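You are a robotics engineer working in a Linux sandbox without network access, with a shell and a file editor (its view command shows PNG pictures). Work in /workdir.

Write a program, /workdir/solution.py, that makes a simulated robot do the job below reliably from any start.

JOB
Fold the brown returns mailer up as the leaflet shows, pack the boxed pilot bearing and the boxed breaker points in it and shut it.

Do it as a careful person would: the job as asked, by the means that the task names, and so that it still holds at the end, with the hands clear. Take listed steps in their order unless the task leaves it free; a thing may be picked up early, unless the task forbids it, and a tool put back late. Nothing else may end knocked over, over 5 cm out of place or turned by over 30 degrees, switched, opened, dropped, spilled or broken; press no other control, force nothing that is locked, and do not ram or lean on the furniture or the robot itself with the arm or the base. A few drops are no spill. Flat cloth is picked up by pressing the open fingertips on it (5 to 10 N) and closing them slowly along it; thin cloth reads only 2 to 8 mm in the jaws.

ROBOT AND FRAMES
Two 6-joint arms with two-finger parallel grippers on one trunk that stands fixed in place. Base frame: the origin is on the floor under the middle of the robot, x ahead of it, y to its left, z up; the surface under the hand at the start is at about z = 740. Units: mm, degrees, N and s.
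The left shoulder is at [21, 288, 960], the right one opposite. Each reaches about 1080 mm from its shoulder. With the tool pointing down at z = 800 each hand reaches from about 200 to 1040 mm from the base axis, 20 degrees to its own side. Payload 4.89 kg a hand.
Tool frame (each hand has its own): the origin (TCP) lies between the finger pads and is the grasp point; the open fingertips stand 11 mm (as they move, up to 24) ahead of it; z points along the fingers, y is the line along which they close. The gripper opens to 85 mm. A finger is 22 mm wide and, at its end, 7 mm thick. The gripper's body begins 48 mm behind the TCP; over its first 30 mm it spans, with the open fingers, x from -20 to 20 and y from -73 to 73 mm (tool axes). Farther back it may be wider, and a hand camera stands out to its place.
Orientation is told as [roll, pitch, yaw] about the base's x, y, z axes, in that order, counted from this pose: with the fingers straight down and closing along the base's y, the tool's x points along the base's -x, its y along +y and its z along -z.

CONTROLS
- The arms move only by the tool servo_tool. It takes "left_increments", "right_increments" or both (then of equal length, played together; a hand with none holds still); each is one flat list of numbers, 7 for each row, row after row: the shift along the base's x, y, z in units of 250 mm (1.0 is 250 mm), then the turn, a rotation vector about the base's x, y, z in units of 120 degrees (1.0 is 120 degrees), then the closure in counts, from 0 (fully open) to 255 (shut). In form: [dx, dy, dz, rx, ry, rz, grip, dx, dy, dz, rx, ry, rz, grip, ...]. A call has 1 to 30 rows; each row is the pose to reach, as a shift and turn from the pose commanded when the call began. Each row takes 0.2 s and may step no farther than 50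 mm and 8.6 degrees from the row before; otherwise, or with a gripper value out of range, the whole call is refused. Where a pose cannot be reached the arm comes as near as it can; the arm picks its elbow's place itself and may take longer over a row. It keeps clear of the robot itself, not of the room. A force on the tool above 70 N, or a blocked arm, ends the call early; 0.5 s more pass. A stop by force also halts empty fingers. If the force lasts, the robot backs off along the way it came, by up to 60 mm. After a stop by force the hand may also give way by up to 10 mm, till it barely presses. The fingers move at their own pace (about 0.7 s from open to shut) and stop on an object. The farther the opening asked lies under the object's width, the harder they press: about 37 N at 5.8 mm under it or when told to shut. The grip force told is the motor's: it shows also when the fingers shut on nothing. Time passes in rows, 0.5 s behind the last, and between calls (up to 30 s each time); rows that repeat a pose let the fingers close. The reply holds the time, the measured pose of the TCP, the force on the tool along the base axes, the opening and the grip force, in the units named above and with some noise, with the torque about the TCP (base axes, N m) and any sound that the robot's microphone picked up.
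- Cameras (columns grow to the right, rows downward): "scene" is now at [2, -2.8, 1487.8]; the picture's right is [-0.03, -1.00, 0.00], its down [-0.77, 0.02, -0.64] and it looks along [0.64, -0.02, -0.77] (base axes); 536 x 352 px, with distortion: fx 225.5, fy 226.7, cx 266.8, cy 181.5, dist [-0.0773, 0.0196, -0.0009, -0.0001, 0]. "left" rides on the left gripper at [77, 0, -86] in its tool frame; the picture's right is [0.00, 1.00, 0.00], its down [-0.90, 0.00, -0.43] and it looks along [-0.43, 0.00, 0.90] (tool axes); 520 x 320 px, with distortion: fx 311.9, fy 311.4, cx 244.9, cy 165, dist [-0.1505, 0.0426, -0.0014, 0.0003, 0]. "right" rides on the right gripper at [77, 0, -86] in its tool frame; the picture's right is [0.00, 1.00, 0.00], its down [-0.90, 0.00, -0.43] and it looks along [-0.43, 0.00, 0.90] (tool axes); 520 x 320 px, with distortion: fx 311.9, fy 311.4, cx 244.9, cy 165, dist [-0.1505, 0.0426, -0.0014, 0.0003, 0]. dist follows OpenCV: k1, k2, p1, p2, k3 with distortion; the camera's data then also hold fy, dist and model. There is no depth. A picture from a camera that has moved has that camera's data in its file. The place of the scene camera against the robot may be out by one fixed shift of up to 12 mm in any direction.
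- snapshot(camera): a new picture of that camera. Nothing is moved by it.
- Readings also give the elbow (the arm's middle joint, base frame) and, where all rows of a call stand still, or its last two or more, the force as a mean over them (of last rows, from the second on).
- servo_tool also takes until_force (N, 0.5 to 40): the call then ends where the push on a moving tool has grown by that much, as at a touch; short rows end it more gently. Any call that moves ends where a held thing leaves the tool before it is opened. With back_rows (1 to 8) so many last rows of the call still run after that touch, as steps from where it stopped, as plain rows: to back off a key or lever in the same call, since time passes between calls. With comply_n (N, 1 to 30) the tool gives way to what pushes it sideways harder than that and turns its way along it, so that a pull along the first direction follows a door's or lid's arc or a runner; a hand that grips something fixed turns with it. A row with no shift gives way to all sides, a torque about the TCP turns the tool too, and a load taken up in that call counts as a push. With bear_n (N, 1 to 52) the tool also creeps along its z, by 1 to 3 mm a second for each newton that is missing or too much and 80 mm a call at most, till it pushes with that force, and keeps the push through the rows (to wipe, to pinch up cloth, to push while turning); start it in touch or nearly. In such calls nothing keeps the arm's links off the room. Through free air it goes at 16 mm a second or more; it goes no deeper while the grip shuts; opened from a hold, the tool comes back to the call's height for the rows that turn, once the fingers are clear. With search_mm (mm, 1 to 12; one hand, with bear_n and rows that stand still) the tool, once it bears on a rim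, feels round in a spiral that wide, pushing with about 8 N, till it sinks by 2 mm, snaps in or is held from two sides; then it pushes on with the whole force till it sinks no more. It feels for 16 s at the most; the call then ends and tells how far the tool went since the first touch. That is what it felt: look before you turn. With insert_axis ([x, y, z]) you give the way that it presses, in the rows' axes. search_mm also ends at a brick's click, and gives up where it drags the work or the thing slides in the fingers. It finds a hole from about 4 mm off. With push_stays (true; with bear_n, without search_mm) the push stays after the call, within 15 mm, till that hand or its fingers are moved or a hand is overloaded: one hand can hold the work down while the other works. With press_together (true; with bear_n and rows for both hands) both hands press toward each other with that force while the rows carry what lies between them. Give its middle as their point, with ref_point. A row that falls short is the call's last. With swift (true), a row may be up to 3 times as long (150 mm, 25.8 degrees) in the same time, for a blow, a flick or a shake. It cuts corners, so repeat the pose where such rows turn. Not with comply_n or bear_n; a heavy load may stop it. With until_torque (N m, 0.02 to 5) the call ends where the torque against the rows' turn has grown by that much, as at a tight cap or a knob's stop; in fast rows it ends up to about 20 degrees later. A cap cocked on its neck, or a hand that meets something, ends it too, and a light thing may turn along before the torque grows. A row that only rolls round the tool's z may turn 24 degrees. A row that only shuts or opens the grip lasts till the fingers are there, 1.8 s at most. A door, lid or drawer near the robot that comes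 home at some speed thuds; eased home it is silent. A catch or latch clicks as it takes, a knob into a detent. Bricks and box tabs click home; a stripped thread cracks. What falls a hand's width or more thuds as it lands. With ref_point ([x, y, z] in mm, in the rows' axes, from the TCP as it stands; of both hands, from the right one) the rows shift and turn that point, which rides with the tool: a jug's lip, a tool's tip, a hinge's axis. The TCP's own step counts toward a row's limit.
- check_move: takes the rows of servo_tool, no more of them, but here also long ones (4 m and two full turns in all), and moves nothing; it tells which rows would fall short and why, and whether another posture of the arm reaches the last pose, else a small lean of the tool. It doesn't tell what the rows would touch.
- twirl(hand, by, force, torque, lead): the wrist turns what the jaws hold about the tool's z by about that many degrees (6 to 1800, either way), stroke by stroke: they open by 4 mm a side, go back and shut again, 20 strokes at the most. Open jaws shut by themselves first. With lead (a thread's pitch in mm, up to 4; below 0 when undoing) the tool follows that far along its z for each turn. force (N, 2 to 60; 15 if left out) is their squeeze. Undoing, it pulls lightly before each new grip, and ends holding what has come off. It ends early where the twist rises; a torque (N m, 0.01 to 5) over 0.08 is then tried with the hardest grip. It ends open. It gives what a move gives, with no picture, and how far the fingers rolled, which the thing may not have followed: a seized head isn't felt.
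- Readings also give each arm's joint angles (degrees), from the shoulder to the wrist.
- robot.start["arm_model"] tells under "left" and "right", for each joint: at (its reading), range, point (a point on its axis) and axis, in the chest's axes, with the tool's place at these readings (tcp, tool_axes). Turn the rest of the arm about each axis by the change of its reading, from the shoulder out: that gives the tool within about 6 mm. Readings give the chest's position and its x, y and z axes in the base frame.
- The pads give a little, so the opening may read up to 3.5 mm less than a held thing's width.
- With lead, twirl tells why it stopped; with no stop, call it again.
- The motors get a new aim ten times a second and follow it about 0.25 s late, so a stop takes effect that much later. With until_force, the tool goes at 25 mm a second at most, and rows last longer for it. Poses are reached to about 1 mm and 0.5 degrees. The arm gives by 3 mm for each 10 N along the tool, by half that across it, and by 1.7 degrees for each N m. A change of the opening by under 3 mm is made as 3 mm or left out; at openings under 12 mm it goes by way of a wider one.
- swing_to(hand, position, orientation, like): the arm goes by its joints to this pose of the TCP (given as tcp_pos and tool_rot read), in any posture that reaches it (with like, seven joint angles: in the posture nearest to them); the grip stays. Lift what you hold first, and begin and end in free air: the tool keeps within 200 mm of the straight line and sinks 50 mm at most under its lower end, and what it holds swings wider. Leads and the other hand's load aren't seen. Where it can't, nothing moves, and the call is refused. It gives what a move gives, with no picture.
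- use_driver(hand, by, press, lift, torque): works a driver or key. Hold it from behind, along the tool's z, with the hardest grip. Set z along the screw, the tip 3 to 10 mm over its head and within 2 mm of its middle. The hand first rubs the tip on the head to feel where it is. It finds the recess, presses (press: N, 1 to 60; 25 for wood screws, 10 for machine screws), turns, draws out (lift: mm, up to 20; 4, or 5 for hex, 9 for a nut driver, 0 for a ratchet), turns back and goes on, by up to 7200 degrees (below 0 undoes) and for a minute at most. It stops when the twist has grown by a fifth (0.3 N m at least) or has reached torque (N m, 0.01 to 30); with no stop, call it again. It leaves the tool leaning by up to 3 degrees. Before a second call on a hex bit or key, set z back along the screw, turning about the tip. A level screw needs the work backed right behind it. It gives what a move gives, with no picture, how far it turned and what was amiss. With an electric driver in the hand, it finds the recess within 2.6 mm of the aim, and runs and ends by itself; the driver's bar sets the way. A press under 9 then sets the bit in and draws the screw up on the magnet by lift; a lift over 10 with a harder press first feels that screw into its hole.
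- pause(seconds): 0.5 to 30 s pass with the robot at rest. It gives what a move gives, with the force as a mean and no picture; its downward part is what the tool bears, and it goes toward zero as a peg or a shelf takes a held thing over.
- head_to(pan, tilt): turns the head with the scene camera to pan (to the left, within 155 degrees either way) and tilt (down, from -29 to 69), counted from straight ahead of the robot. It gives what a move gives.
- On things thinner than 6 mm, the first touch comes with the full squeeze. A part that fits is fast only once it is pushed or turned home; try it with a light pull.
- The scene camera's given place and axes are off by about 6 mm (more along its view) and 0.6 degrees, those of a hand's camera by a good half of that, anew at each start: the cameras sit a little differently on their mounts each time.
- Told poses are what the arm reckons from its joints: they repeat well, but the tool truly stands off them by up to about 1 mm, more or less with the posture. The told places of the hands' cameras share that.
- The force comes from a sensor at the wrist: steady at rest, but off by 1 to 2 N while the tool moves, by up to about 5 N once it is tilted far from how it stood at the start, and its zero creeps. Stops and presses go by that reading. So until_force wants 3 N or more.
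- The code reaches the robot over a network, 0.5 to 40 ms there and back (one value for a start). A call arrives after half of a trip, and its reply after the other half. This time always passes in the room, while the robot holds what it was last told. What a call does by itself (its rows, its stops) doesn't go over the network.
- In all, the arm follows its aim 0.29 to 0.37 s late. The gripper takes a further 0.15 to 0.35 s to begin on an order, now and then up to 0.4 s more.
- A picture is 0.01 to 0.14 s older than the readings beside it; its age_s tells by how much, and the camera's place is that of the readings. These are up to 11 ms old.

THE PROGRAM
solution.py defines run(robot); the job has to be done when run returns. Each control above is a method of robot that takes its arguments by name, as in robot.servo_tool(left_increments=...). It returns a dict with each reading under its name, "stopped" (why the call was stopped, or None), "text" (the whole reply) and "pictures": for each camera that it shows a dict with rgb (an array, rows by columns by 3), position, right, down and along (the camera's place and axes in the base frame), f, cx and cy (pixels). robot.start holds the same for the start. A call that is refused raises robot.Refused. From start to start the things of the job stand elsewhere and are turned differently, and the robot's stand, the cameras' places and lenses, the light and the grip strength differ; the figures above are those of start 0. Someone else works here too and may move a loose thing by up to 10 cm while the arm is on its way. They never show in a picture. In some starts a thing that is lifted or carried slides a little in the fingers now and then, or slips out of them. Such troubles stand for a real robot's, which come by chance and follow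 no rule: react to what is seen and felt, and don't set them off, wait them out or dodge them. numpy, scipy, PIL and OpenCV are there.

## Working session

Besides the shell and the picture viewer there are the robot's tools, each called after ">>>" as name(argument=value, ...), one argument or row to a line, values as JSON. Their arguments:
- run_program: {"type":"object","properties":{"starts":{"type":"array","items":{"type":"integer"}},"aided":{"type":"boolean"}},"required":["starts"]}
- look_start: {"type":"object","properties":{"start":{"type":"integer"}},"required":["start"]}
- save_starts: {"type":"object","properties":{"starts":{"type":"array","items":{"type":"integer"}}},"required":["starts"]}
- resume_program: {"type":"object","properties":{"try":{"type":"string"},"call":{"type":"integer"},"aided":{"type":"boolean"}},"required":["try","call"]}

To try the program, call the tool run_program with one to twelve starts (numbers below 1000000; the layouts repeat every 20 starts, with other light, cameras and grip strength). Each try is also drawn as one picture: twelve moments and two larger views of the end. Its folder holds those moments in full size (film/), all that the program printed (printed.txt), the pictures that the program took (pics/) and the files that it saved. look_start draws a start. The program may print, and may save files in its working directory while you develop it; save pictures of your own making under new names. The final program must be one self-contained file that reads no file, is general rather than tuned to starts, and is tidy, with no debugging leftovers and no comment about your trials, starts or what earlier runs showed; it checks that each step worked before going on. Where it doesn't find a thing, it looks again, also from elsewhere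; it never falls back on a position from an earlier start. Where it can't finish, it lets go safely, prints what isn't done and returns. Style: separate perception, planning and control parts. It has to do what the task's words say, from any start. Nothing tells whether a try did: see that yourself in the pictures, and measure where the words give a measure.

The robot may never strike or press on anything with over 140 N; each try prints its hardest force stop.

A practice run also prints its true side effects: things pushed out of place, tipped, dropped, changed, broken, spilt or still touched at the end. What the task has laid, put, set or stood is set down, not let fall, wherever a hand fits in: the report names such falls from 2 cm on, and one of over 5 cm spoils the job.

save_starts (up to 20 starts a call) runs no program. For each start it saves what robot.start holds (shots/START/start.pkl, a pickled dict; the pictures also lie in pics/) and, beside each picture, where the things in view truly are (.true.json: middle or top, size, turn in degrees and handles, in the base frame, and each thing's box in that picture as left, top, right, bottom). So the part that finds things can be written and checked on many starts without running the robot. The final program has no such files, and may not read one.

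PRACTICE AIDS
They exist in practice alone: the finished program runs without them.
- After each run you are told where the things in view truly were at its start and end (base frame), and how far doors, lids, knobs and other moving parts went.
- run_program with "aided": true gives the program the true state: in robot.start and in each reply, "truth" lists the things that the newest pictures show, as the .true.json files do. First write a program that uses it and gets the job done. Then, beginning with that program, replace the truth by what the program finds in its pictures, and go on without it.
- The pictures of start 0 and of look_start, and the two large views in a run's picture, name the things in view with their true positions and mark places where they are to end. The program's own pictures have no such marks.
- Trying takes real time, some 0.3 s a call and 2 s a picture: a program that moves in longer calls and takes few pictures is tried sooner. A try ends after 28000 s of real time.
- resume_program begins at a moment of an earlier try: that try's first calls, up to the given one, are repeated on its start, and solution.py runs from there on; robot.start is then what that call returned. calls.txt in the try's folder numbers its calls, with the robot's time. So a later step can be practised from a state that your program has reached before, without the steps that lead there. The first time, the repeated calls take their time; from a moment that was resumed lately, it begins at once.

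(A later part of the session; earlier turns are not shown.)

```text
truly, parts that move: brown returns mailer right lid wing turns from 90 (shut) to 0 (open) degrees: 0 at the start, 0 to 167.8 on the way, 89.7 at the end; brown returns mailer right back ear turns from 90 (shut) to 0 (open) degrees: 0 at the start, -50.9 to 161.9 on the way, 89.4 at the end; brown returns mailer right wall top turns from 90 (shut) to 0 (open) degrees: -0 at the start, -0 to 98.3 on the way, 91.8 at the end; brown returns mailer right outer wall turns from 90 (shut) to 0 (open) degrees: -0 at the start, -0 to 90.4 on the way, 89.6 at the end; brown returns mailer right inner wall turns from 90 (shut) to 0 (open) degrees: -0 at the start, -0.3 to 109.2 on the way, 87.5 at the end; brown returns mailer lid turns from 90 (shut) to 0 (open) degrees: -0 at the start, -32.7 to 91.5 on the way, 91.5 at the end; brown returns mailer back wall turns from 90 (shut) to 0 (open) degrees: -0 at the start, -0 to 154 on the way, 91.1 at the end; brown returns mailer tuck flap turns from 90 (shut) to 0 (open) degrees: -0 at the start, -0 to 116.6 on the way, 88.1 at the end
Could not pack the boxed pilot bearing: the part slipped out
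The mailer is folded, packed and shut.

start 235: the program ran to its end; ended at 470 s after 283 calls; force stops 0; side effects: none; picture: runs/083_start235/film.png
truly, at the start (base frame, mm): brown returns mailer middle [577.0, -28.0, 741.0], turned -81.0 degrees; boxed pilot bearing middle [700.0, 333.0, 749.0], turned 51.0 degrees; brown returns mailer inside top [581.0, -28.0, 743.0], turned -81.0 degrees; boxed breaker points middle [668.0, -335.0, 749.0], turned 153.0 degrees; brown returns mailer right inner wall middle [608.0, -215.0, 741.0], turned to -0.0 degrees (shut 90.0, open 0.0); brown returns mailer right wall top middle [602.0, -181.0, 741.0], turned to -0.0 degrees (shut 90.0, open 0.0); brown returns mailer left inner wall middle [546.0, 158.0, 741.0], turned to -0.0 degrees (shut 90.0, open 0.0); brown returns mailer right front ear middle [514.0, -148.0, 741.0], turned to -0.0 degrees (shut 90.0, open 0.0); brown returns mailer right outer wall middle [596.0, -147.0, 741.0], turned to -0.0 degrees (shut 90.0, open 0.0); brown returns mailer left wall top middle [551.0, 125.0, 741.0], turned to -0.0 degrees (shut 90.0, open 0.0); brown returns mailer left back ear middle [640.0, 91.0, 741.0], turned to 0.0 degrees (shut 90.0, open 0.0); brown returns mailer left lid wing middle [722.0, 97.0, 741.0], turned to 0.0 degrees (shut 90.0, open 0.0); brown returns mailer left outer wall middle [557.0, 90.0, 741.0], turned to -0.0 degrees (shut 90.0, open 0.0); brown returns mailer right back ear middle [675.0, -121.0, 741.0], turned to 0.0 degrees (shut 90.0, open 0.0); brown returns mailer front wall middle [495.0, -42.0, 741.0], turned to 0.0 degrees (shut 90.0, open 0.0); brown returns mailer left front ear middle [479.0, 65.0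, 741.0], turned to -0.0 degrees (shut 90.0, open 0.0)
truly, at the end (base frame, mm): brown returns mailer left wall top middle [537.0, 97.0, 804.0], turned to 92.0 degrees (shut 90.0, open 0.0); brown returns mailer right wall top middle [513.0, -72.0, 804.0], turned to 91.7 degrees (shut 90.0, open 0.0); brown returns mailer left lid wing middle [537.0, 87.0, 779.0], turned to 92.8 degrees (shut 90.0, open 0.0); brown returns mailer right lid wing middle [516.0, -64.0, 779.0], turned to 89.5 degrees (shut 90.0, open 0.0); brown returns mailer left outer wall middle [537.0, 100.0, 773.0], turned to 89.6 degrees (shut 90.0, open 0.0); brown returns mailer left inner wall middle [536.0, 93.0, 774.0], turned to 87.3 degrees (shut 90.0, open 0.0); brown returns mailer right outer wall middle [513.0, -75.0, 773.0], turned to 89.6 degrees (shut 90.0, open 0.0); brown returns mailer right inner wall middle [514.0, -68.0, 774.0], turned to 87.7 degrees (shut 90.0, open 0.0); brown returns mailer lid middle [525.0, 12.0, 802.0], turned to 91.5 degrees (shut 90.0, open 0.0); brown returns mailer back wall middle [575.0, 5.0, 773.0], turned to 91.1 degrees (shut 90.0, open 0.0); brown returns mailer front wall middle [474.0, 19.0, 773.0], turned to 89.2 degrees (shut 90.0, open 0.0)
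truly, parts that move: brown returns mailer right inner wall turns from 90 (shut) to 0 (open) degrees: -0 at the start, -0 to 109.6 on the way, 87.7 at the end; brown returns mailer right wall top turns from 90 (shut) to 0 (open) degrees: -0 at the start, -0 to 98.3 on the way, 91.7 at the end; brown returns mailer left inner wall turns from 90 (shut) to 0 (open) degrees: -0 at the start, -0 to 109.4 on the way, 87.3 at the end; brown returns mailer right front ear turns from 90 (shut) to 0 (open) degrees: -0 at the start, -0 to 169.8 on the way, 89.5 at the end; brown returns mailer right outer wall turns from 90 (shut) to 0 (open) degrees: -0 at the start, -0 to 90.4 on the way, 89.6 at the end; brown returns mailer left wall top turns from 90 (shut) to 0 (open) degrees: -0 at the start, -0 to 99.3 on the way, 92 at the end; brown returns mailer left back ear turns from 90 (shut) to 0 (open) degrees: 0 at the start, -49.5 to 166.1 on the way, 89.4 at the end; brown returns mailer left lid wing turns from 90 (shut) to 0 (open) degrees: 0 at the start, 0 to 170.1 on the way, 92.8 at the end
Could not tuck the lid in: the tuck flap is stuck
The mailer is folded, packed and shut.

start 236: the program ran to its end; ended at 453 s after 268 calls; force stops 0; side effects: none; picture: runs/083_start236/film.png
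truly, at the start (base frame, mm): brown returns mailer middle [495.0, 93.0, 741.0], turned -110.0 degrees; boxed pilot bearing middle [621.0, 462.0, 749.0], turned 70.0 degrees; brown returns mailer inside top [499.0, 92.0, 743.0], turned -110.0 degrees; boxed breaker points middle [625.0, -217.0, 749.0], turned -151.0 degrees; brown returns mailer right lid wing middle [616.0, -57.0, 741.0], turned to 0.0 degrees (shut 90.0, open 0.0); brown returns mailer right back ear middle [535.0, -36.0, 741.0], turned to 0.0 degrees (shut 90.0, open 0.0); brown returns mailer lid middle [650.0, 37.0, 741.0], turned to -0.0 degrees (shut 90.0, open 0.0); brown returns mailer tuck flap middle [723.0, 11.0, 741.0], turned to -0.0 degrees (shut 90.0, open 0.0); brown returns mailer left inner wall middle [559.0, 271.0, 741.0], turned to -0.0 degrees (shut 90.0, open 0.0); brown returns mailer left wall top middle [547.0, 239.0, 741.0], turned to -0.0 degrees (shut 90.0, open 0.0); brown returns mailer back wall middle [573.0, 65.0, 741.0], turned to -0.0 degrees (shut 90.0, open 0.0); brown returns mailer left outer wall middle [535.0, 206.0, 741.0], turned to -0.0 degrees (shut 90.0, open 0.0); brown returns mailer right outer wall middle [454.0, -20.0, 741.0], turned to -0.0 degrees (shut 90.0, open 0.0); brown returns mailer left front ear middle [454.0, 222.0, 741.0], turned to -0.0 degrees (shut 90.0, open 0.0); brown returns mailer right wall top middle [442.0, -53.0, 741.0], turned to -0.0 degrees (shut 90.0, open 0.0); brown returns mailer right inner wall middle [431.0, -85.0, 741.0], turned to -0.0 degrees (shut 90.0, open 0.0)
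truly, at the end (base frame, mm): brown returns mailer left wall top middle [575.0, 88.0, 804.0], turned to 92.4 degrees (shut 90.0, open 0.0); brown returns mailer right wall top middle [572.0, -82.0, 804.0], turned to 92.0 degrees (shut 90.0, open 0.0); brown returns mailer left lid wing middle [576.0, 80.0, 779.0], turned to 90.4 degrees (shut 90.0, open 0.0); brown returns mailer left outer wall middle [575.0, 92.0, 773.0], turned to 89.6 degrees (shut 90.0, open 0.0); brown returns mailer right lid wing middle [574.0, -74.0, 779.0], turned to 89.1 degrees (shut 90.0, open 0.0); brown returns mailer left inner wall middle [575.0, 85.0, 774.0], turned to 86.9 degrees (shut 90.0, open 0.0); brown returns mailer right outer wall middle [572.0, -85.0, 773.0], turned to 89.6 degrees (shut 90.0, open 0.0); brown returns mailer right inner wall middle [572.0, -78.0, 774.0], turned to 87.3 degrees (shut 90.0, open 0.0); brown returns mailer lid middle [574.0, 3.0, 802.0], turned to 91.5 degrees (shut 90.0, open 0.0); brown returns mailer back wall middle [624.0, 2.0, 773.0], turned to 91.1 degrees (shut 90.0, open 0.0); brown returns mailer front wall middle [522.0, 4.0, 773.0], turned to 89.2 degrees (shut 90.0, open 0.0); mailer leaflet middle [972.0, 115.0, 873.0], turned -100.0 degrees
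truly, parts that move: brown returns mailer right lid wing turns from 90 (shut) to 0 (open) degrees: 0 at the start, 0 to 167.1 on the way, 89.1 at the end; brown returns mailer right back ear turns from 90 (shut) to 0 (open) degrees: 0 at the start, -51.8 to 160.2 on the way, 89.4 at the end; brown returns mailer lid turns from 90 (shut) to 0 (open) degrees: -0 at the start, -32.3 to 91.5 on the way, 91.5 at the end; brown returns mailer tuck flap turns from 90 (shut) to 0 (open) degrees: -0 at the start, -0.6 to 114 on the way, 88.1 at the end; brown returns mailer left inner wall turns from 90 (shut) to 0 (open) degrees: -0 at the start, -0 to 109.6 on the way, 86.9 at the end; brown returns mailer left wall top turns from 90 (shut) to 0 (open) degrees: -0 at the start, -0 to 98.3 on the way, 92.4 at the end; brown returns mailer back wall turns from 90 (shut) to 0 (open) degrees: -0 at the start, -0 to 154.3 on the way, 91.1 at the end; brown returns mailer left outer wall turns from 90 (shut) to 0 (open) degrees: -0 at the start, -0 to 90.4 on the way, 89.6 at the end
The mailer is folded, packed and shut.

start 237: the program ran to its end; ended at 467 s after 270 calls; force stops 0; side effects: none; picture: runs/083_start237/film.png
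truly, at the start (base frame, mm): brown returns mailer middle [659.0, -85.0, 741.0], turned -87.0 degrees; boxed pilot bearing middle [653.0, 281.0, 749.0], turned 104.0 degrees; brown returns mailer inside top [663.0, -85.0, 743.0], turned -87.0 degrees; boxed breaker points middle [731.0, -443.0, 749.0], turned 55.0 degrees; brown returns mailer right inner wall middle [668.0, -274.0, 741.0], turned to -0.0 degrees (shut 90.0, open 0.0); brown returns mailer right wall top middle [666.0, -240.0, 741.0], turned to -0.0 degrees (shut 90.0, open 0.0); brown returns mailer right front ear middle [583.0, -196.0, 741.0], turned to -0.0 degrees (shut 90.0, open 0.0); brown returns mailer right outer wall middle [665.0, -205.0, 741.0], turned to -0.0 degrees (shut 90.0, open 0.0); brown returns mailer left inner wall middle [650.0, 104.0, 741.0], turned to -0.0 degrees (shut 90.0, open 0.0); brown returns mailer left front ear middle [572.0, 18.0, 741.0], turned to -0.0 degrees (shut 90.0, open 0.0); brown returns mailer left wall top middle [651.0, 70.0, 741.0], turned to -0.0 degrees (shut 90.0, open 0.0); brown returns mailer left outer wall middle [653.0, 35.0, 741.0], turned to -0.0 degrees (shut 90.0, open 0.0); brown returns mailer right back ear middle [746.0, -189.0, 741.0], turned to 0.0 degrees (shut 90.0, open 0.0); brown returns mailer left back ear middle [735.0, 26.0, 741.0], turned to 0.0 degrees (shut 90.0, open 0.0); brown returns mailer front wall middle [576.0, -89.0, 741.0], turned to 0.0 degrees (shut 90.0, open 0.0); brown returns mailer right lid wing middle [828.0, -177.0, 741.0], turned to 0.0 degrees (shut 90.0, open 0.0)
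truly, at the end (base frame, mm): brown returns mailer left wall top middle [580.0, 85.0, 804.0], turned to 92.8 degrees (shut 90.0, open 0.0); brown returns mailer right wall top middle [573.0, -86.0, 804.0], turned to 91.8 degrees (shut 90.0, open 0.0); brown returns mailer left lid wing middle [581.0, 76.0, 779.0], turned to 89.7 degrees (shut 90.0, open 0.0); brown returns mailer right lid wing middle [575.0, -78.0, 779.0], turned to 89.1 degrees (shut 90.0, open 0.0); brown returns mailer left outer wall middle [580.0, 88.0, 773.0], turned to 89.6 degrees (shut 90.0, open 0.0); brown returns mailer left inner wall middle [580.0, 81.0, 774.0], turned to 86.6 degrees (shut 90.0, open 0.0); brown returns mailer right outer wall middle [573.0, -89.0, 773.0], turned to 89.6 degrees (shut 90.0, open 0.0); brown returns mailer right inner wall middle [573.0, -82.0, 774.0], turned to 87.6 degrees (shut 90.0, open 0.0); brown returns mailer lid middle [577.0, -1.0, 802.0], turned to 91.5 degrees (shut 90.0, open 0.0); brown returns mailer back wall middle [627.0, -3.0, 773.0], turned to 91.1 degrees (shut 90.0, open 0.0); brown returns mailer front wall middle [525.0, 2.0, 773.0], turned to 89.3 degrees (shut 90.0, open 0.0); mailer leaflet middle [1058.0, -105.0, 873.0], turned -81.0 degrees
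truly, parts that move: brown returns mailer right inner wall turns from 90 (shut) to 0 (open) degrees: -0 at the start, -0.1 to 108.9 on the way, 87.6 at the end; brown returns mailer right wall top turns from 90 (shut) to 0 (open) degrees: -0 at the start, -0 to 98.3 on the way, 91.8 at the end; brown returns mailer right front ear turns from 90 (shut) to 0 (open) degrees: -0 at the start, -0 to 172 on the way, 89.4 at the end; brown returns mailer right outer wall turns from 90 (shut) to 0 (open) degrees: -0 at the start, -0 to 90.4 on the way, 89.6 at the end; brown returns mailer left inner wall turns from 90 (shut) to 0 (open) degrees: -0 at the start, -0.1 to 109.3 on the way, 86.6 at the end; brown returns mailer left front ear turns from 90 (shut) to 0 (open) degrees: -0 at the start, -0 to 172 on the way, 89.4 at the end; brown returns mailer left wall top turns from 90 (shut) to 0 (open) degrees: -0 at the start, -0 to 98.2 on the way, 92.8 at the end; brown returns mailer left outer wall turns from 90 (shut) to 0 (open) degrees: -0 at the start, -0.1 to 90.4 on the way, 89.6 at the end
The mailer is folded, packed and shut.

start 238: the program ran to its end; ended at 484 s after 280 calls; force stops 0; side effects: none; picture: runs/083_start238/film.png
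truly, at the start (base frame, mm): brown returns mailer middle [579.0, -6.0, 741.0], turned -78.0 degrees; boxed pilot bearing middle [692.0, 248.0, 749.0], turned -22.0 degrees; brown returns mailer inside top [583.0, -5.0, 743.0], turned -78.0 degrees; boxed breaker points middle [616.0, -333.0, 749.0], turned 131.0 degrees; brown returns mailer left lid wing middle [719.0, 126.0, 741.0], turned to 0.0 degrees (shut 90.0, open 0.0); brown returns mailer left back ear middle [636.0, 116.0, 741.0], turned to 0.0 degrees (shut 90.0, open 0.0); brown returns mailer left inner wall middle [539.0, 179.0, 741.0], turned to -0.0 degrees (shut 90.0, open 0.0); brown returns mailer left wall top middle [547.0, 145.0, 741.0], turned to -0.0 degrees (shut 90.0, open 0.0); brown returns mailer left outer wall middle [554.0, 111.0, 741.0], turned to -0.0 degrees (shut 90.0, open 0.0); brown returns mailer right inner wall middle [619.0, -191.0, 741.0], turned to -0.0 degrees (shut 90.0, open 0.0); brown returns mailer right wall top middle [612.0, -157.0, 741.0], turned to -0.0 degrees (shut 90.0, open 0.0); brown returns mailer lid middle [740.0, 29.0, 741.0], turned to -0.0 degrees (shut 90.0, open 0.0); brown returns mailer back wall middle [661.0, 12.0, 741.0], turned to -0.0 degrees (shut 90.0, open 0.0); brown returns mailer right outer wall middle [605.0, -123.0, 741.0], turned to -0.0 degrees (shut 90.0, open 0.0); brown returns mailer tuck flap middle [816.0, 45.0, 741.0], turned to -0.0 degrees (shut 90.0, open 0.0); brown returns mailer right back ear middle [682.0, -94.0, 741.0], turned to 0.0 degrees (shut 90.0, open 0.0)
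truly, at the end (base frame, mm): brown returns mailer left wall top middle [578.0, 86.0, 804.0], turned to 91.4 degrees (shut 90.0, open 0.0); brown returns mailer right wall top middle [574.0, -84.0, 804.0], turned to 91.8 degrees (shut 90.0, open 0.0); brown returns mailer left lid wing middle [579.0, 77.0, 779.0], turned to 91.6 degrees (shut 90.0, open 0.0); brown returns mailer right lid wing middle [575.0, -76.0, 779.0], turned to 89.5 degrees (shut 90.0, open 0.0); brown returns mailer left outer wall middle [578.0, 89.0, 773.0], turned to 89.6 degrees (shut 90.0, open 0.0); brown returns mailer right outer wall middle [574.0, -88.0, 773.0], turned to 89.6 degrees (shut 90.0, open 0.0); brown returns mailer left inner wall middle [578.0, 82.0, 774.0], turned to 87.9 degrees (shut 90.0, open 0.0); brown returns mailer right inner wall middle [574.0, -81.0, 774.0], turned to 87.5 degrees (shut 90.0, open 0.0); brown returns mailer lid middle [576.0, 1.0, 802.0], turned to 91.5 degrees (shut 90.0, open 0.0); brown returns mailer back wall middle [627.0, 0.0, 773.0], turned to 91.1 degrees (shut 90.0, open 0.0); brown returns mailer front wall middle [524.0, 2.0, 773.0], turned to 89.2 degrees (shut 90.0, open 0.0); mailer leaflet middle [1004.0, 51.0, 873.0], turned -92.0 degrees
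truly, parts that move: brown returns mailer left lid wing turns from 90 (shut) to 0 (open) degrees: 0 at the start, 0 to 171.3 on the way, 91.6 at the end; brown returns mailer left back ear turns from 90 (shut) to 0 (open) degrees: 0 at the start, -52.3 to 164.2 on the way, 89.4 at the end; brown returns mailer left inner wall turns from 90 (shut) to 0 (open) degrees: -0 at the start, -0 to 110.4 on the way, 87.9 at the end; brown returns mailer left wall top turns from 90 (shut) to 0 (open) degrees: -0 at the start, -0 to 98.1 on the way, 91.4 at the end; brown returns mailer left outer wall turns from 90 (shut) to 0 (open) degrees: -0 at the start, -0 to 90.4 on the way, 89.6 at the end; brown returns mailer right inner wall turns from 90 (shut) to 0 (open) degrees: -0 at the start, -0.2 to 109.9 on the way, 87.5 at the end; brown returns mailer right wall top turns from 90 (shut) to 0 (open) degrees: -0 at the start, -0 to 98.3 on the way, 91.8 at the end; brown returns mailer lid turns from 90 (shut) to 0 (open) degrees: -0 at the start, -32.9 to 91.5 on the way, 91.5 at the end
The mailer is folded, packed and shut.

start 239: the program ran to its end; ended at 472 s after 281 calls; force stops 0; side effects: none; picture: runs/083_start239/film.png
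truly, at the start (base frame, mm): brown returns mailer middle [567.0, 134.0, 741.0], turned -85.0 degrees; boxed pilot bearing middle [659.0, 397.0, 749.0], turned -29.0 degrees; brown returns mailer inside top [571.0, 135.0, 743.0], turned -85.0 degrees; boxed breaker points middle [645.0, -291.0, 749.0], turned -96.0 degrees; brown returns mailer left inner wall middle [552.0, 323.0, 741.0], turned to -0.0 degrees (shut 90.0, open 0.0); brown returns mailer left wall top middle [554.0, 289.0, 741.0], turned to -0.0 degrees (shut 90.0, open 0.0); brown returns mailer left outer wall middle [557.0, 254.0, 741.0], turned to -0.0 degrees (shut 90.0, open 0.0); brown returns mailer left front ear middle [477.0, 235.0, 741.0], turned to -0.0 degrees (shut 90.0, open 0.0); brown returns mailer left back ear middle [639.0, 248.0, 741.0], turned to 0.0 degrees (shut 90.0, open 0.0); brown returns mailer right inner wall middle [582.0, -54.0, 741.0], turned to -0.0 degrees (shut 90.0, open 0.0); brown returns mailer right wall top middle [579.0, -20.0, 741.0], turned to -0.0 degrees (shut 90.0, open 0.0); brown returns mailer right outer wall middle [576.0, 15.0, 741.0], turned to -0.0 degrees (shut 90.0, open 0.0); brown returns mailer right front ear middle [494.0, 21.0, 741.0], turned to -0.0 degrees (shut 90.0, open 0.0); brown returns mailer left lid wing middle [723.0, 247.0, 741.0], turned to 0.0 degrees (shut 90.0, open 0.0); brown returns mailer front wall middle [484.0, 128.0, 741.0], turned to 0.0 degrees (shut 90.0, open 0.0); brown returns mailer right back ear middle [657.0, 34.0, 741.0], turned to 0.0 degrees (shut 90.0, open 0.0)
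truly, at the end (base frame, mm): brown returns mailer left wall top middle [581.0, 85.0, 804.0], turned to 92.3 degrees (shut 90.0, open 0.0); brown returns mailer right wall top middle [575.0, -86.0, 804.0], turned to 92.0 degrees (shut 90.0, open 0.0); brown returns mailer left lid wing middle [582.0, 76.0, 779.0], turned to 90.2 degrees (shut 90.0, open 0.0); brown returns mailer right lid wing middle [577.0, -77.0, 779.0], turned to 90.4 degrees (shut 90.0, open 0.0); brown returns mailer left outer wall middle [581.0, 88.0, 773.0], turned to 89.6 degrees (shut 90.0, open 0.0); brown returns mailer right outer wall middle [575.0, -89.0, 773.0], turned to 89.6 degrees (shut 90.0, open 0.0); brown returns mailer left inner wall middle [581.0, 81.0, 774.0], turned to 87.0 degrees (shut 90.0, open 0.0); brown returns mailer right inner wall middle [575.0, -82.0, 774.0], turned to 87.3 degrees (shut 90.0, open 0.0); brown returns mailer lid middle [578.0, -1.0, 802.0], turned to 91.5 degrees (shut 90.0, open 0.0); brown returns mailer back wall middle [629.0, -2.0, 773.0], turned to 91.1 degrees (shut 90.0, open 0.0); brown returns mailer front wall middle [526.0, 1.0, 773.0], turned to 89.2 degrees (shut 90.0, open 0.0); mailer leaflet middle [1013.0, -13.0, 873.0], turned -101.0 degrees
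truly, parts that move: brown returns mailer left inner wall turns from 90 (shut) to 0 (open) degrees: -0 at the start, -0.1 to 110 on the way, 87 at the end; brown returns mailer left wall top turns from 90 (shut) to 0 (open) degrees: -0 at the start, -0 to 99 on the way, 92.3 at the end; brown returns mailer left outer wall turns from 90 (shut) to 0 (open) degrees: -0 at the start, -0 to 90.4 on the way, 89.6 at the end; brown returns mailer left front ear turns from 90 (shut) to 0 (open) degrees: -0 at the start, -0 to 165 on the way, 89.4 at the end; brown returns mailer left back ear turns from 90 (shut) to 0 (open) degrees: 0 at the start, -51.2 to 167.2 on the way, 89.4 at the end; brown returns mailer right inner wall turns from 90 (shut) to 0 (open) degrees: -0 at the start, -0.2 to 107.6 on the way, 87.3 at the end; brown returns mailer right wall top turns from 90 (shut) to 0 (open) degrees: -0 at the start, -0 to 99.1 on the way, 92 at the end; brown returns mailer right outer wall turns from 90 (shut) to 0 (open) degrees: -0 at the start, -0.1 to 90.4 on the way, 89.6 at the end
The mailer is folded, packed and shut.

start 240: the program ran to its end; ended at 464 s after 280 calls; force stops 0; side effects: none; picture: runs/083_start240/film.png
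truly, at the start (base frame, mm): brown returns mailer middle [596.0, -83.0, 741.0], turned -93.0 degrees; boxed pilot bearing middle [670.0, 227.0, 749.0], turned -128.0 degrees; brown returns mailer inside top [600.0, -83.0, 743.0], turned -93.0 degrees; boxed breaker points middle [590.0, -372.0, 749.0], turned -87.0 degrees; brown returns mailer right inner wall middle [586.0, -271.0, 741.0], turned to -0.0 degrees (shut 90.0, open 0.0); brown returns mailer right wall top middle [587.0, -237.0, 741.0], turned to -0.0 degrees (shut 90.0, open 0.0); brown returns mailer left inner wall middle [606.0, 106.0, 741.0], turned to -0.0 degrees (shut 90.0, open 0.0); brown returns mailer right outer wall middle [589.0, -203.0, 741.0], turned to -0.0 degrees (shut 90.0, open 0.0); brown returns mailer left wall top middle [604.0, 72.0, 741.0], turned to -0.0 degrees (shut 90.0, open 0.0); brown returns mailer right back ear middle [671.0, -194.0, 741.0], turned to 0.0 degrees (shut 90.0, open 0.0); brown returns mailer left front ear middle [520.0, 29.0, 741.0], turned to -0.0 degrees (shut 90.0, open 0.0); brown returns mailer left outer wall middle [602.0, 37.0, 741.0], turned to -0.0 degrees (shut 90.0, open 0.0); brown returns mailer right front ear middle [508.0, -186.0, 741.0], turned to -0.0 degrees (shut 90.0, open 0.0); brown returns mailer right lid wing middle [754.0, -191.0, 741.0], turned to 0.0 degrees (shut 90.0, open 0.0); brown returns mailer left back ear middle [683.0, 20.0, 741.0], turned to 0.0 degrees (shut 90.0, open 0.0); brown returns mailer back wall middle [679.0, -87.0, 741.0], turned to -0.0 degrees (shut 90.0, open 0.0)
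truly, at the end (base frame, mm): brown returns mailer left wall top middle [577.0, 83.0, 804.0], turned to 92.3 degrees (shut 90.0, open 0.0); brown returns mailer right wall top middle [573.0, -87.0, 804.0], turned to 91.5 degrees (shut 90.0, open 0.0); brown returns mailer left lid wing middle [579.0, 75.0, 779.0], turned to 89.3 degrees (shut 90.0, open 0.0); brown returns mailer right lid wing middle [575.0, -79.0, 779.0], turned to 89.9 degrees (shut 90.0, open 0.0); brown returns mailer left outer wall middle [577.0, 86.0, 773.0], turned to 89.6 degrees (shut 90.0, open 0.0); brown returns mailer right outer wall middle [573.0, -91.0, 773.0], turned to 89.6 degrees (shut 90.0, open 0.0); brown returns mailer left inner wall middle [577.0, 79.0, 774.0], turned to 87.1 degrees (shut 90.0, open 0.0); brown returns mailer right inner wall middle [573.0, -83.0, 774.0], turned to 87.9 degrees (shut 90.0, open 0.0); brown returns mailer lid middle [575.0, -2.0, 802.0], turned to 91.5 degrees (shut 90.0, open 0.0); brown returns mailer back wall middle [626.0, -3.0, 773.0], turned to 91.1 degrees (shut 90.0, open 0.0); brown returns mailer front wall middle [523.0, -1.0, 773.0], turned to 89.3 degrees (shut 90.0, open 0.0); mailer leaflet middle [1004.0, 77.0, 873.0], turned -75.0 degrees
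truly, parts that move: brown returns mailer right inner wall turns from 90 (shut) to 0 (open) degrees: -0 at the start, -0 to 109.5 on the way, 87.9 at the end; brown returns mailer right wall top turns from 90 (shut) to 0 (open) degrees: -0 at the start, -0 to 98.4 on the way, 91.5 at the end; brown returns mailer left inner wall turns from 90 (shut) to 0 (open) degrees: -0 at the start, -0 to 108.7 on the way, 87.1 at the end; brown returns mailer right outer wall turns from 90 (shut) to 0 (open) degrees: -0 at the start, -0.5 to 90.4 on the way, 89.6 at the end; brown returns mailer left wall top turns from 90 (shut) to 0 (open) degrees: -0 at the start, -0 to 98.3 on the way, 92.3 at the end; brown returns mailer right back ear turns from 90 (shut) to 0 (open) degrees: 0 at the start, -50.6 to 161.5 on the way, 89.4 at the end; brown returns mailer left front ear turns from 90 (shut) to 0 (open) degrees: -0 at the start, -0 to 168.6 on the way, 89.4 at the end; brown returns mailer left outer wall turns from 90 (shut) to 0 (open) degrees: -0 at the start, -0 to 90.4 on the way, 89.6 at the end
The mailer is folded, packed and shut.

start 241: the program ran to its end; ended at 491 s after 283 calls; force stops 0; side effects: none; picture: runs/083_start241/film.png
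truly, at the start (base frame, mm): brown returns mailer middle [582.0, 0.0, 741.0], turned -61.0 degrees; boxed pilot bearing middle [547.0, 309.0, 749.0], turned 120.0 degrees; brown returns mailer inside top [586.0, 2.0, 743.0], turned -61.0 degrees; boxed breaker points middle [640.0, -365.0, 749.0], turned -54.0 degrees; brown returns mailer right inner wall middle [675.0, -165.0, 741.0], turned to -0.0 degrees (shut 90.0, open 0.0); brown returns mailer right wall top middle [658.0, -135.0, 741.0], turned to -0.0 degrees (shut 90.0, open 0.0); brown returns mailer right front ear middle [564.0, -134.0, 741.0], turned to -0.0 degrees (shut 90.0, open 0.0); brown returns mailer right outer wall middle [641.0, -105.0, 741.0], turned to -0.0 degrees (shut 90.0, open 0.0); brown returns mailer left lid wing middle [676.0, 168.0, 741.0], turned to 0.0 degrees (shut 90.0, open 0.0); brown returns mailer right back ear middle [706.0, -54.0, 741.0], turned to 0.0 degrees (shut 90.0, open 0.0); brown returns mailer left back ear middle [601.0, 134.0, 741.0], turned to 0.0 degrees (shut 90.0, open 0.0); brown returns mailer front wall middle [510.0, -41.0, 741.0], turned to 0.0 degrees (shut 90.0, open 0.0); brown returns mailer left inner wall middle [490.0, 165.0, 741.0], turned to -0.0 degrees (shut 90.0, open 0.0); brown returns mailer left wall top middle [506.0, 135.0, 741.0], turned to -0.0 degrees (shut 90.0, open 0.0); brown returns mailer lid middle [726.0, 81.0, 741.0], turned to -0.0 degrees (shut 90.0, open 0.0); brown returns mailer left outer wall middle [523.0, 105.0, 741.0], turned to -0.0 degrees (shut 90.0, open 0.0)
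truly, at the end (base frame, mm): brown returns mailer left wall top middle [568.0, 91.0, 804.0], turned to 91.7 degrees (shut 90.0, open 0.0); brown returns mailer right wall top middle [576.0, -79.0, 804.0], turned to 92.2 degrees (shut 90.0, open 0.0); brown returns mailer right lid wing middle [578.0, -71.0, 779.0], turned to 89.1 degrees (shut 90.0, open 0.0); brown returns mailer left lid wing middle [570.0, 83.0, 779.0], turned to 89.6 degrees (shut 90.0, open 0.0); brown returns mailer right outer wall middle [577.0, -83.0, 773.0], turned to 89.6 degrees (shut 90.0, open 0.0); brown returns mailer left outer wall middle [568.0, 94.0, 773.0], turned to 89.6 degrees (shut 90.0, open 0.0); brown returns mailer left inner wall middle [568.0, 87.0, 774.0], turned to 87.6 degrees (shut 90.0, open 0.0); brown returns mailer right inner wall middle [576.0, -75.0, 774.0], turned to 87.1 degrees (shut 90.0, open 0.0); brown returns mailer lid middle [572.0, 6.0, 802.0], turned to 91.5 degrees (shut 90.0, open 0.0); brown returns mailer back wall middle [623.0, 8.0, 773.0], turned to 91.1 degrees (shut 90.0, open 0.0); brown returns mailer front wall middle [520.0, 3.0, 773.0], turned to 89.2 degrees (shut 90.0, open 0.0); mailer leaflet middle [949.0, -96.0, 873.0], turned -92.0 degrees
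truly, parts that move: brown returns mailer right inner wall turns from 90 (shut) to 0 (open) degrees: -0 at the start, -0 to 108.3 on the way, 87.1 at the end; brown returns mailer right wall top turns from 90 (shut) to 0 (open) degrees: -0 at the start, -0 to 98.6 on the way, 92.2 at the end; brown returns mailer right front ear turns from 90 (shut) to 0 (open) degrees: -0 at the start, -0 to 169.4 on the way, 89.4 at the end; brown returns mailer right outer wall turns from 90 (shut) to 0 (open) degrees: -0 at the start, -0 to 90.4 on the way, 89.6 at the end; brown returns mailer left lid wing turns from 90 (shut) to 0 (open) degrees: 0 at the start, 0 to 167.7 on the way, 89.6 at the end; brown returns mailer right back ear turns from 90 (shut) to 0 (open) degrees: 0 at the start, -49.1 to 164 on the way, 89.4 at the end; brown returns mailer left back ear turns from 90 (shut) to 0 (open) degrees: 0 at the start, -48.5 to 157.9 on the way, 89.4 at the end; brown returns mailer front wall turns from 90 (shut) to 0 (open) degrees: 0 at the start, 0 to 90 on the way, 89.2 at the end
The mailer is folded, packed and shut.

start 242: the program ran to its end; ended at 479 s after 281 calls; force stops 0; side effects: none; picture: runs/083_start242/film.png
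truly, at the start (base frame, mm): brown returns mailer middle [512.0, -37.0, 741.0], turned -109.0 degrees; boxed pilot bearing middle [618.0, 335.0, 749.0], turned 164.0 degrees; brown returns mailer inside top [515.0, -38.0, 743.0], turned -109.0 degrees; boxed breaker points middle [566.0, -342.0, 749.0], turned -112.0 degrees; brown returns mailer left inner wall middle [573.0, 142.0, 741.0], turned to -0.0 degrees (shut 90.0, open 0.0); brown returns mailer left wall top middle [562.0, 110.0, 741.0], turned to -0.0 degrees (shut 90.0, open 0.0); brown returns mailer left outer wall middle [550.0, 77.0, 741.0], turned to -0.0 degrees (shut 90.0, open 0.0); brown returns mailer right lid wing middle [635.0, -185.0, 741.0], turned to 0.0 degrees (shut 90.0, open 0.0); brown returns mailer left front ear middle [469.0, 91.0, 741.0], turned to -0.0 degrees (shut 90.0, open 0.0); brown returns mailer left back ear middle [624.0, 39.0, 741.0], turned to 0.0 degrees (shut 90.0, open 0.0); brown returns mailer right back ear middle [554.0, -165.0, 741.0], turned to 0.0 degrees (shut 90.0, open 0.0); brown returns mailer right inner wall middle [451.0, -215.0, 741.0], turned to -0.0 degrees (shut 90.0, open 0.0); brown returns mailer left lid wing middle [700.0, 5.0, 741.0], turned to 0.0 degrees (shut 90.0, open 0.0); brown returns mailer right wall top middle [462.0, -183.0, 741.0], turned to -0.0 degrees (shut 90.0, open 0.0); brown returns mailer tuck flap middle [741.0, -115.0, 741.0], turned to -0.0 degrees (shut 90.0, open 0.0); brown returns mailer lid middle [667.0, -90.0, 741.0], turned to -0.0 degrees (shut 90.0, open 0.0)
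truly, at the end (base frame, mm): brown returns mailer left wall top middle [577.0, 87.0, 804.0], turned to 92.1 degrees (shut 90.0, open 0.0); brown returns mailer right wall top middle [574.0, -84.0, 804.0], turned to 92.0 degrees (shut 90.0, open 0.0); brown returns mailer left lid wing middle [579.0, 79.0, 779.0], turned to 89.3 degrees (shut 90.0, open 0.0); brown returns mailer right lid wing middle [576.0, -76.0, 779.0], turned to 89.1 degrees (shut 90.0, open 0.0); brown returns mailer left outer wall middle [577.0, 90.0, 773.0], turned to 89.6 degrees (shut 90.0, open 0.0); brown returns mailer right outer wall middle [574.0, -87.0, 773.0], turned to 89.6 degrees (shut 90.0, open 0.0); brown returns mailer left inner wall middle [577.0, 83.0, 774.0], turned to 87.3 degrees (shut 90.0, open 0.0); brown returns mailer right inner wall middle [574.0, -80.0, 774.0], turned to 87.3 degrees (shut 90.0, open 0.0); brown returns mailer lid middle [576.0, 1.0, 802.0], turned to 91.5 degrees (shut 90.0, open 0.0); brown returns mailer back wall middle [626.0, 0.0, 773.0], turned to 91.1 degrees (shut 90.0, open 0.0); brown returns mailer front wall middle [524.0, 2.0, 773.0], turned to 89.2 degrees (shut 90.0, open 0.0); mailer leaflet middle [967.0, -118.0, 873.0], turned -81.0 degrees
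truly, parts that move: brown returns mailer left inner wall turns from 90 (shut) to 0 (open) degrees: -0 at the start, -0 to 108.6 on the way, 87.3 at the end; brown returns mailer left wall top turns from 90 (shut) to 0 (open) degrees: -0 at the start, -0 to 98.2 on the way, 92.1 at the end; brown returns mailer left outer wall turns from 90 (shut) to 0 (open) degrees: -0 at the start, -0 to 90.4 on the way, 89.6 at the end; brown returns mailer right lid wing turns from 90 (shut) to 0 (open) degrees: 0 at the start, 0 to 167.1 on the way, 89.1 at the end; brown returns mailer left front ear turns from 90 (shut) to 0 (open) degrees: -0 at the start, -0 to 167.4 on the way, 89.4 at the end; brown returns mailer left back ear turns from 90 (shut) to 0 (open) degrees: 0 at the start, -48.4 to 163.4 on the way, 89.4 at the end; brown returns mailer right back ear turns from 90 (shut) to 0 (open) degrees: 0 at the start, -49.5 to 162 on the way, 89.4 at the end; brown returns mailer right inner wall turns from 90 (shut) to 0 (open) degrees: -0 at the start, -0.2 to 108.8 on the way, 87.3 at the end
The mailer is folded, packed and shut.

start 243: the program ran to its end; ended at 485 s after 281 calls; force stops 0; side effects: none; picture: runs/083_start243/film.png
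truly, at the start (base frame, mm): brown returns mailer middle [626.0, 154.0, 741.0], turned -73.0 degrees; boxed pilot bearing middle [664.0, 433.0, 749.0], turned -121.0 degrees; brown returns mailer inside top [630.0, 155.0, 743.0], turned -73.0 degrees; boxed breaker points middle [645.0, -235.0, 749.0], turned 106.0 degrees; brown returns mailer right inner wall middle [681.0, -27.0, 741.0], turned to -0.0 degrees (shut 90.0, open 0.0); brown returns mailer right front ear middle [579.0, 27.0, 741.0], turned to -0.0 degrees (shut 90.0, open 0.0); brown returns mailer right wall top middle [671.0, 6.0, 741.0], turned to -0.0 degrees (shut 90.0, open 0.0); brown returns mailer right outer wall middle [661.0, 39.0, 741.0], turned to -0.0 degrees (shut 90.0, open 0.0); brown returns mailer left inner wall middle [571.0, 334.0, 741.0], turned to -0.0 degrees (shut 90.0, open 0.0); brown returns mailer left wall top middle [581.0, 302.0, 741.0], turned to -0.0 degrees (shut 90.0, open 0.0); brown returns mailer right back ear middle [735.0, 75.0, 741.0], turned to 0.0 degrees (shut 90.0, open 0.0); brown returns mailer front wall middle [547.0, 130.0, 741.0], turned to 0.0 degrees (shut 90.0, open 0.0); brown returns mailer left outer wall middle [591.0, 269.0, 741.0], turned to -0.0 degrees (shut 90.0, open 0.0); brown returns mailer left back ear middle [673.0, 281.0, 741.0], turned to 0.0 degrees (shut 90.0, open 0.0); brown returns mailer left lid wing middle [754.0, 298.0, 741.0], turned to 0.0 degrees (shut 90.0, open 0.0); brown returns mailer left front ear middle [517.0, 233.0, 741.0], turned to -0.0 degrees (shut 90.0, open 0.0)
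truly, at the end (base frame, mm): brown returns mailer left wall top middle [571.0, 88.0, 804.0], turned to 92.1 degrees (shut 90.0, open 0.0); brown returns mailer right wall top middle [573.0, -83.0, 804.0], turned to 92.6 degrees (shut 90.0, open 0.0); brown returns mailer left lid wing middle [573.0, 79.0, 779.0], turned to 90.1 degrees (shut 90.0, open 0.0); brown returns mailer right lid wing middle [574.0, -75.0, 779.0], turned to 89.1 degrees (shut 90.0, open 0.0); brown returns mailer left outer wall middle [571.0, 91.0, 773.0], turned to 89.6 degrees (shut 90.0, open 0.0); brown returns mailer left inner wall middle [571.0, 84.0, 774.0], turned to 87.2 degrees (shut 90.0, open 0.0); brown returns mailer right outer wall middle [573.0, -86.0, 773.0], turned to 89.6 degrees (shut 90.0, open 0.0); brown returns mailer right inner wall middle [573.0, -79.0, 774.0], turned to 86.8 degrees (shut 90.0, open 0.0); brown returns mailer lid middle [572.0, 2.0, 802.0], turned to 91.5 degrees (shut 90.0, open 0.0); brown returns mailer back wall middle [623.0, 3.0, 773.0], turned to 91.1 degrees (shut 90.0, open 0.0); brown returns mailer front wall middle [520.0, 2.0, 773.0], turned to 89.2 degrees (shut 90.0, open 0.0)
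truly, parts that move: brown returns mailer right inner wall turns from 90 (shut) to 0 (open) degrees: -0 at the start, -0.2 to 109.8 on the way, 86.8 at the end; brown returns mailer right front ear turns from 90 (shut) to 0 (open) degrees: -0 at the start, -0 to 168.8 on the way, 89.5 at the end; brown returns mailer right wall top turns from 90 (shut) to 0 (open) degrees: -0 at the start, -0 to 99.2 on the way, 92.6 at the end; brown returns mailer right outer wall turns from 90 (shut) to 0 (open) degrees: -0 at the start, -0.1 to 90.4 on the way, 89.6 at the end; brown returns mailer left inner wall turns from 90 (shut) to 0 (open) degrees: -0 at the start, -0.1 to 109 on the way, 87.2 at the end; brown returns mailer left wall top turns from 90 (shut) to 0 (open) degrees: -0 at the start, -0 to 98.1 on the way, 92.1 at the end; brown returns mailer right back ear turns from 90 (shut) to 0 (open) degrees: 0 at the start, -58 to 164 on the way, 89.5 at the end; brown returns mailer front wall turns from 90 (shut) to 0 (open) degrees: 0 at the start, 0 to 90 on the way, 89.2 at the end
The mailer is folded, packed and shut.
```

View /workdir/runs/083_start234/film.png

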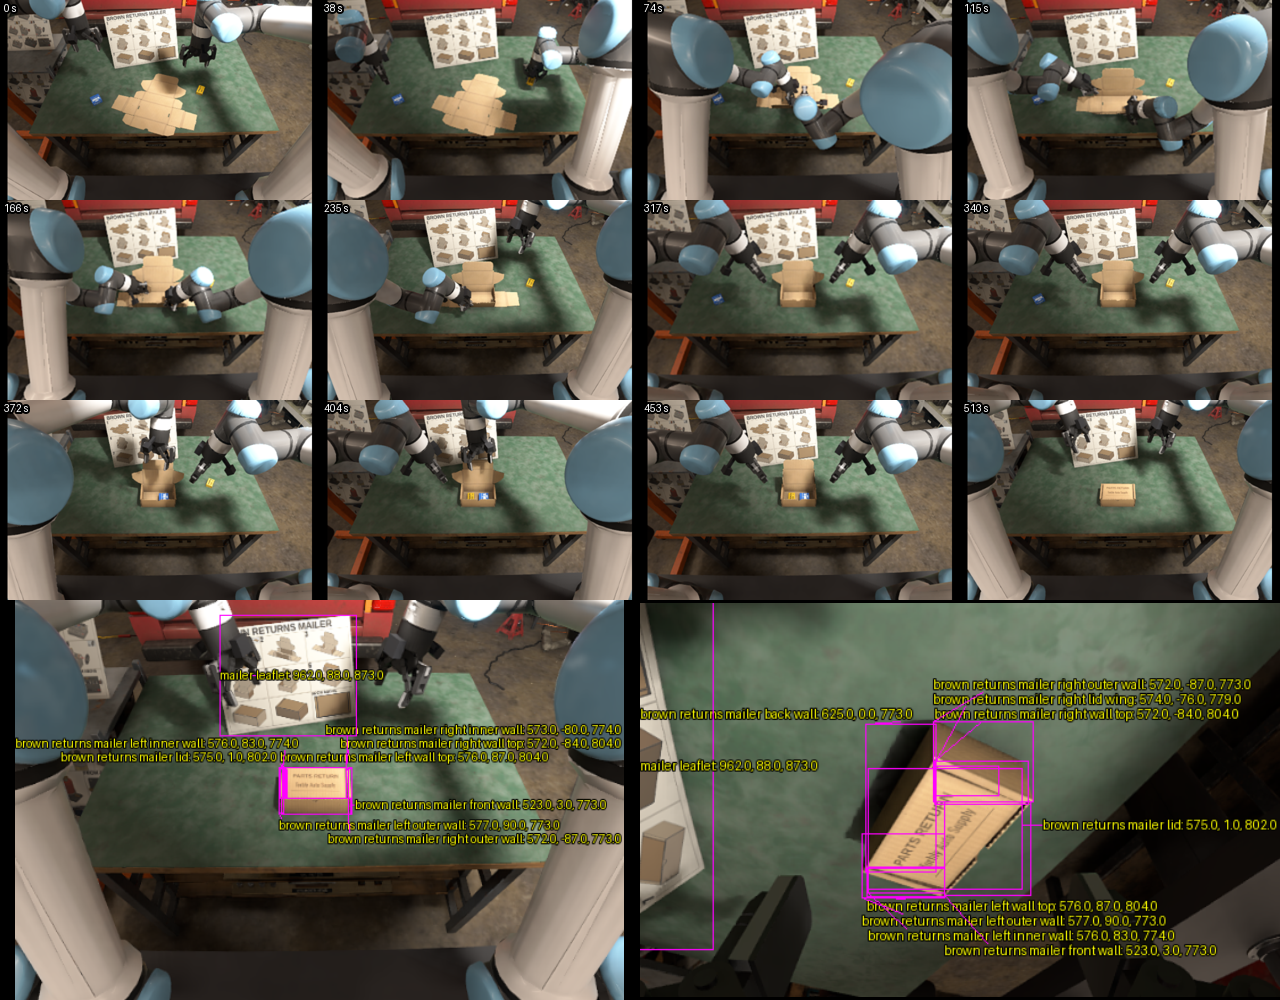

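View /workdir/runs/083_start235/film.png

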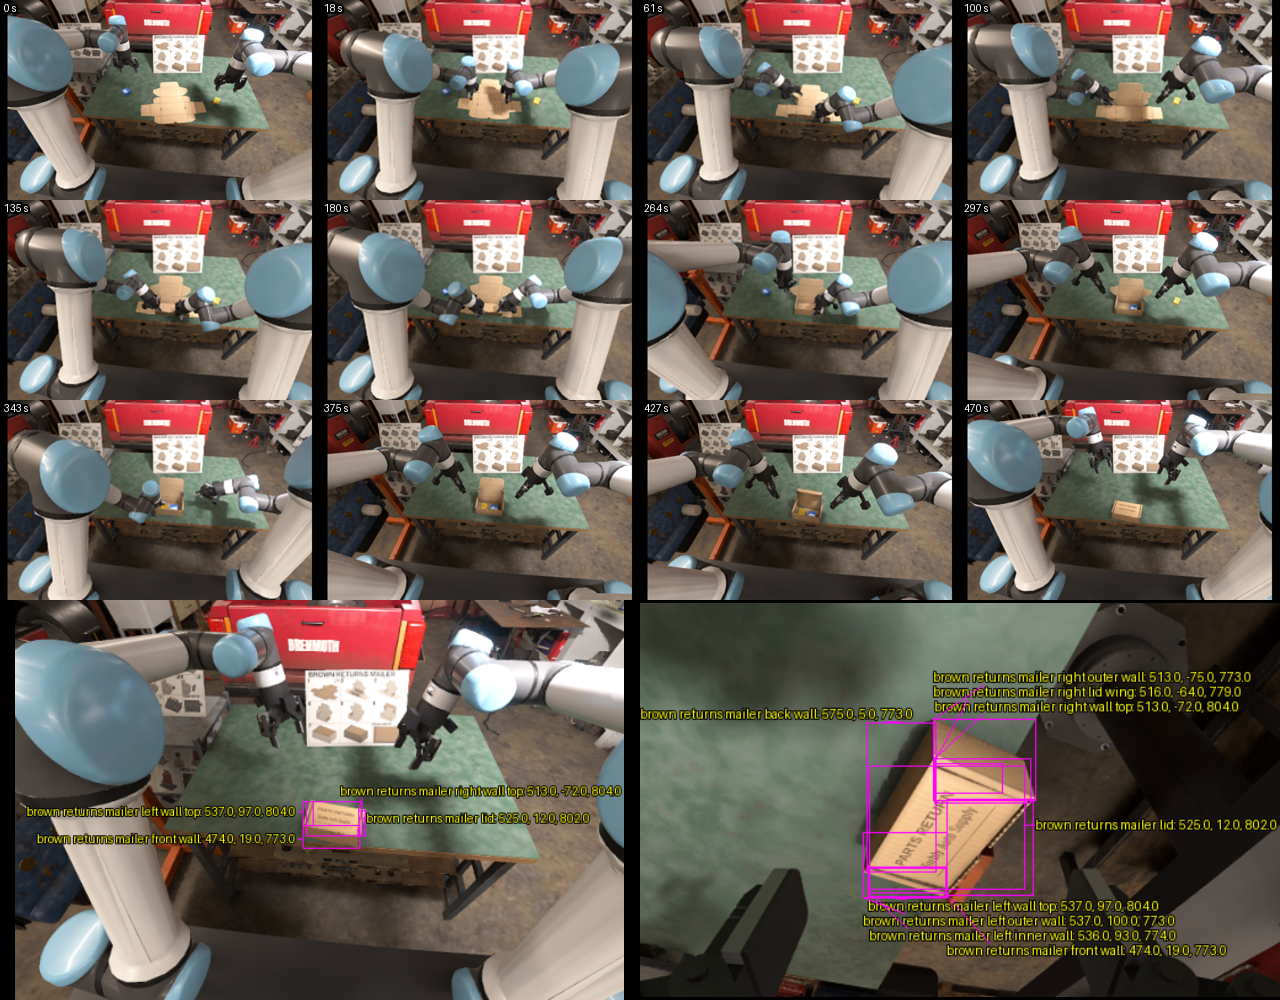

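```bash
cd /workdir; ls runs/083_start235 runs/083_start235/pics | head -100 | tr '\n' ' '; tail -75 runs/083_start235/calls.txt | cut -c1-220
```

```text
runs/083_start235: calls.txt film film.png pics printed.txt solution.py  runs/083_start235/pics: 000_left.json 000_left.png 000_right.json 000_right.png 000_scene.json 000_scene.png 001_scene.json 001_scene.png 003_left.json 003_left.png 004_right.json 004_right.png 007_left.json 007_left.png 008_right.json 008_right.png 009_scene.json 009_scene.png 011_scene.json 011_scene.png 012_left.json 012_left.png 013_right.json 013_right.png 016_scene.json 016_scene.png 017_left.json 017_left.png 018_right.json 018_right.png 023_scene.json 023_scene.png 024_left.json 024_left.png 025_right.json 025_right.png 028_scene.json 028_scene.png 029_right.json 029_right.png 049_scene.json 049_scene.png 050_left.json 050_left.png 078_scene.json 078_scene.png 079_left.json 079_left.png 080_right.json 080_right.png 082_scene.json 082_scene.png 083_left.json 083_left.png 084_right.json 084_right.png 092_scene.json 092_scene.png 093_left.json 093_left.png 108_scene.json 108_scene.png 109_left.json 109_left.png 119_scene.json 119_scene.png 120_right.json 120_right.png 135_scene.json 135_scene.png 136_right.json 136_right.png 160_scene.json 160_scene.png 161_left.json 161_left.png 179_scene.json 179_scene.png 180_left.json 180_left.png 181_right.json 181_right.png 182_scene.json 182_scene.png 184_left.json 184_left.png 186_left.json 186_left.png 190_scene.json 190_scene.png 191_right.json 209 346.7 s servo_tool
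210 349.6 s servo_tool
211 349.6 s snapshot
212 349.7 s snapshot
213 349.7 s snapshot
214 352.2 s servo_tool
215 355.4 s servo_tool
216 357.0 s servo_tool
217 360.9 s servo_tool
218 367.6 s servo_tool
219 369.8 s servo_tool
220 371.2 s servo_tool
221 372.2 s servo_tool
222 375.0 s servo_tool
223 375.0 s snapshot
224 375.0 s snapshot
225 375.1 s snapshot
226 377.9 s servo_tool
227 379.5 s servo_tool
228 382.4 s servo_tool
229 384.2 s servo_tool
230 385.8 s servo_tool
231 388.8 s servo_tool
232 390.8 s servo_tool
233 392.4 s servo_tool
234 394.0 s servo_tool
235 397.4 s servo_tool
236 398.6 s servo_tool
237 403.2 s servo_tool
238 404.6 s servo_tool
239 407.1 s servo_tool
240 408.7 s servo_tool
241 409.5 s servo_tool
242 411.1 s servo_tool
243 411.9 s servo_tool
244 412.9 s servo_tool
245 413.7 s servo_tool
246 416.5 s servo_tool
247 417.9 s servo_tool
248 419.7 s servo_tool
249 421.9 s servo_tool
250 423.5 s servo_tool
251 425.1 s servo_tool
252 425.1 s snapshot
253 425.1 s snapshot
254 425.2 s snapshot
255 426.9 s servo_tool
256 426.9 s snapshot
257 426.9 s snapshot
258 427.0 s snapshot
259 429.9 s servo_tool
260 431.6 s servo_tool
261 434.8 s servo_tool
262 436.0 s servo_tool
263 439.8 s servo_tool
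264 441.2 s servo_tool
265 443.4 s servo_tool
266 445.9 s servo_tool
267 447.3 s servo_tool
268 448.5 s servo_tool
269 449.5 s servo_tool
270 451.1 s servo_tool
271 451.9 s servo_tool
272 453.3 s servo_tool
273 454.9 s servo_tool
274 456.1 s servo_tool
275 457.1 s servo_tool
276 458.1 s servo_tool
277 464.6 s pause
278 466.1 s servo_tool
279 467.4 s servo_tool
280 469.5 s servo_tool
281 469.5 s snapshot
282 469.5 s snapshot
283 469.6 s snapshot
```

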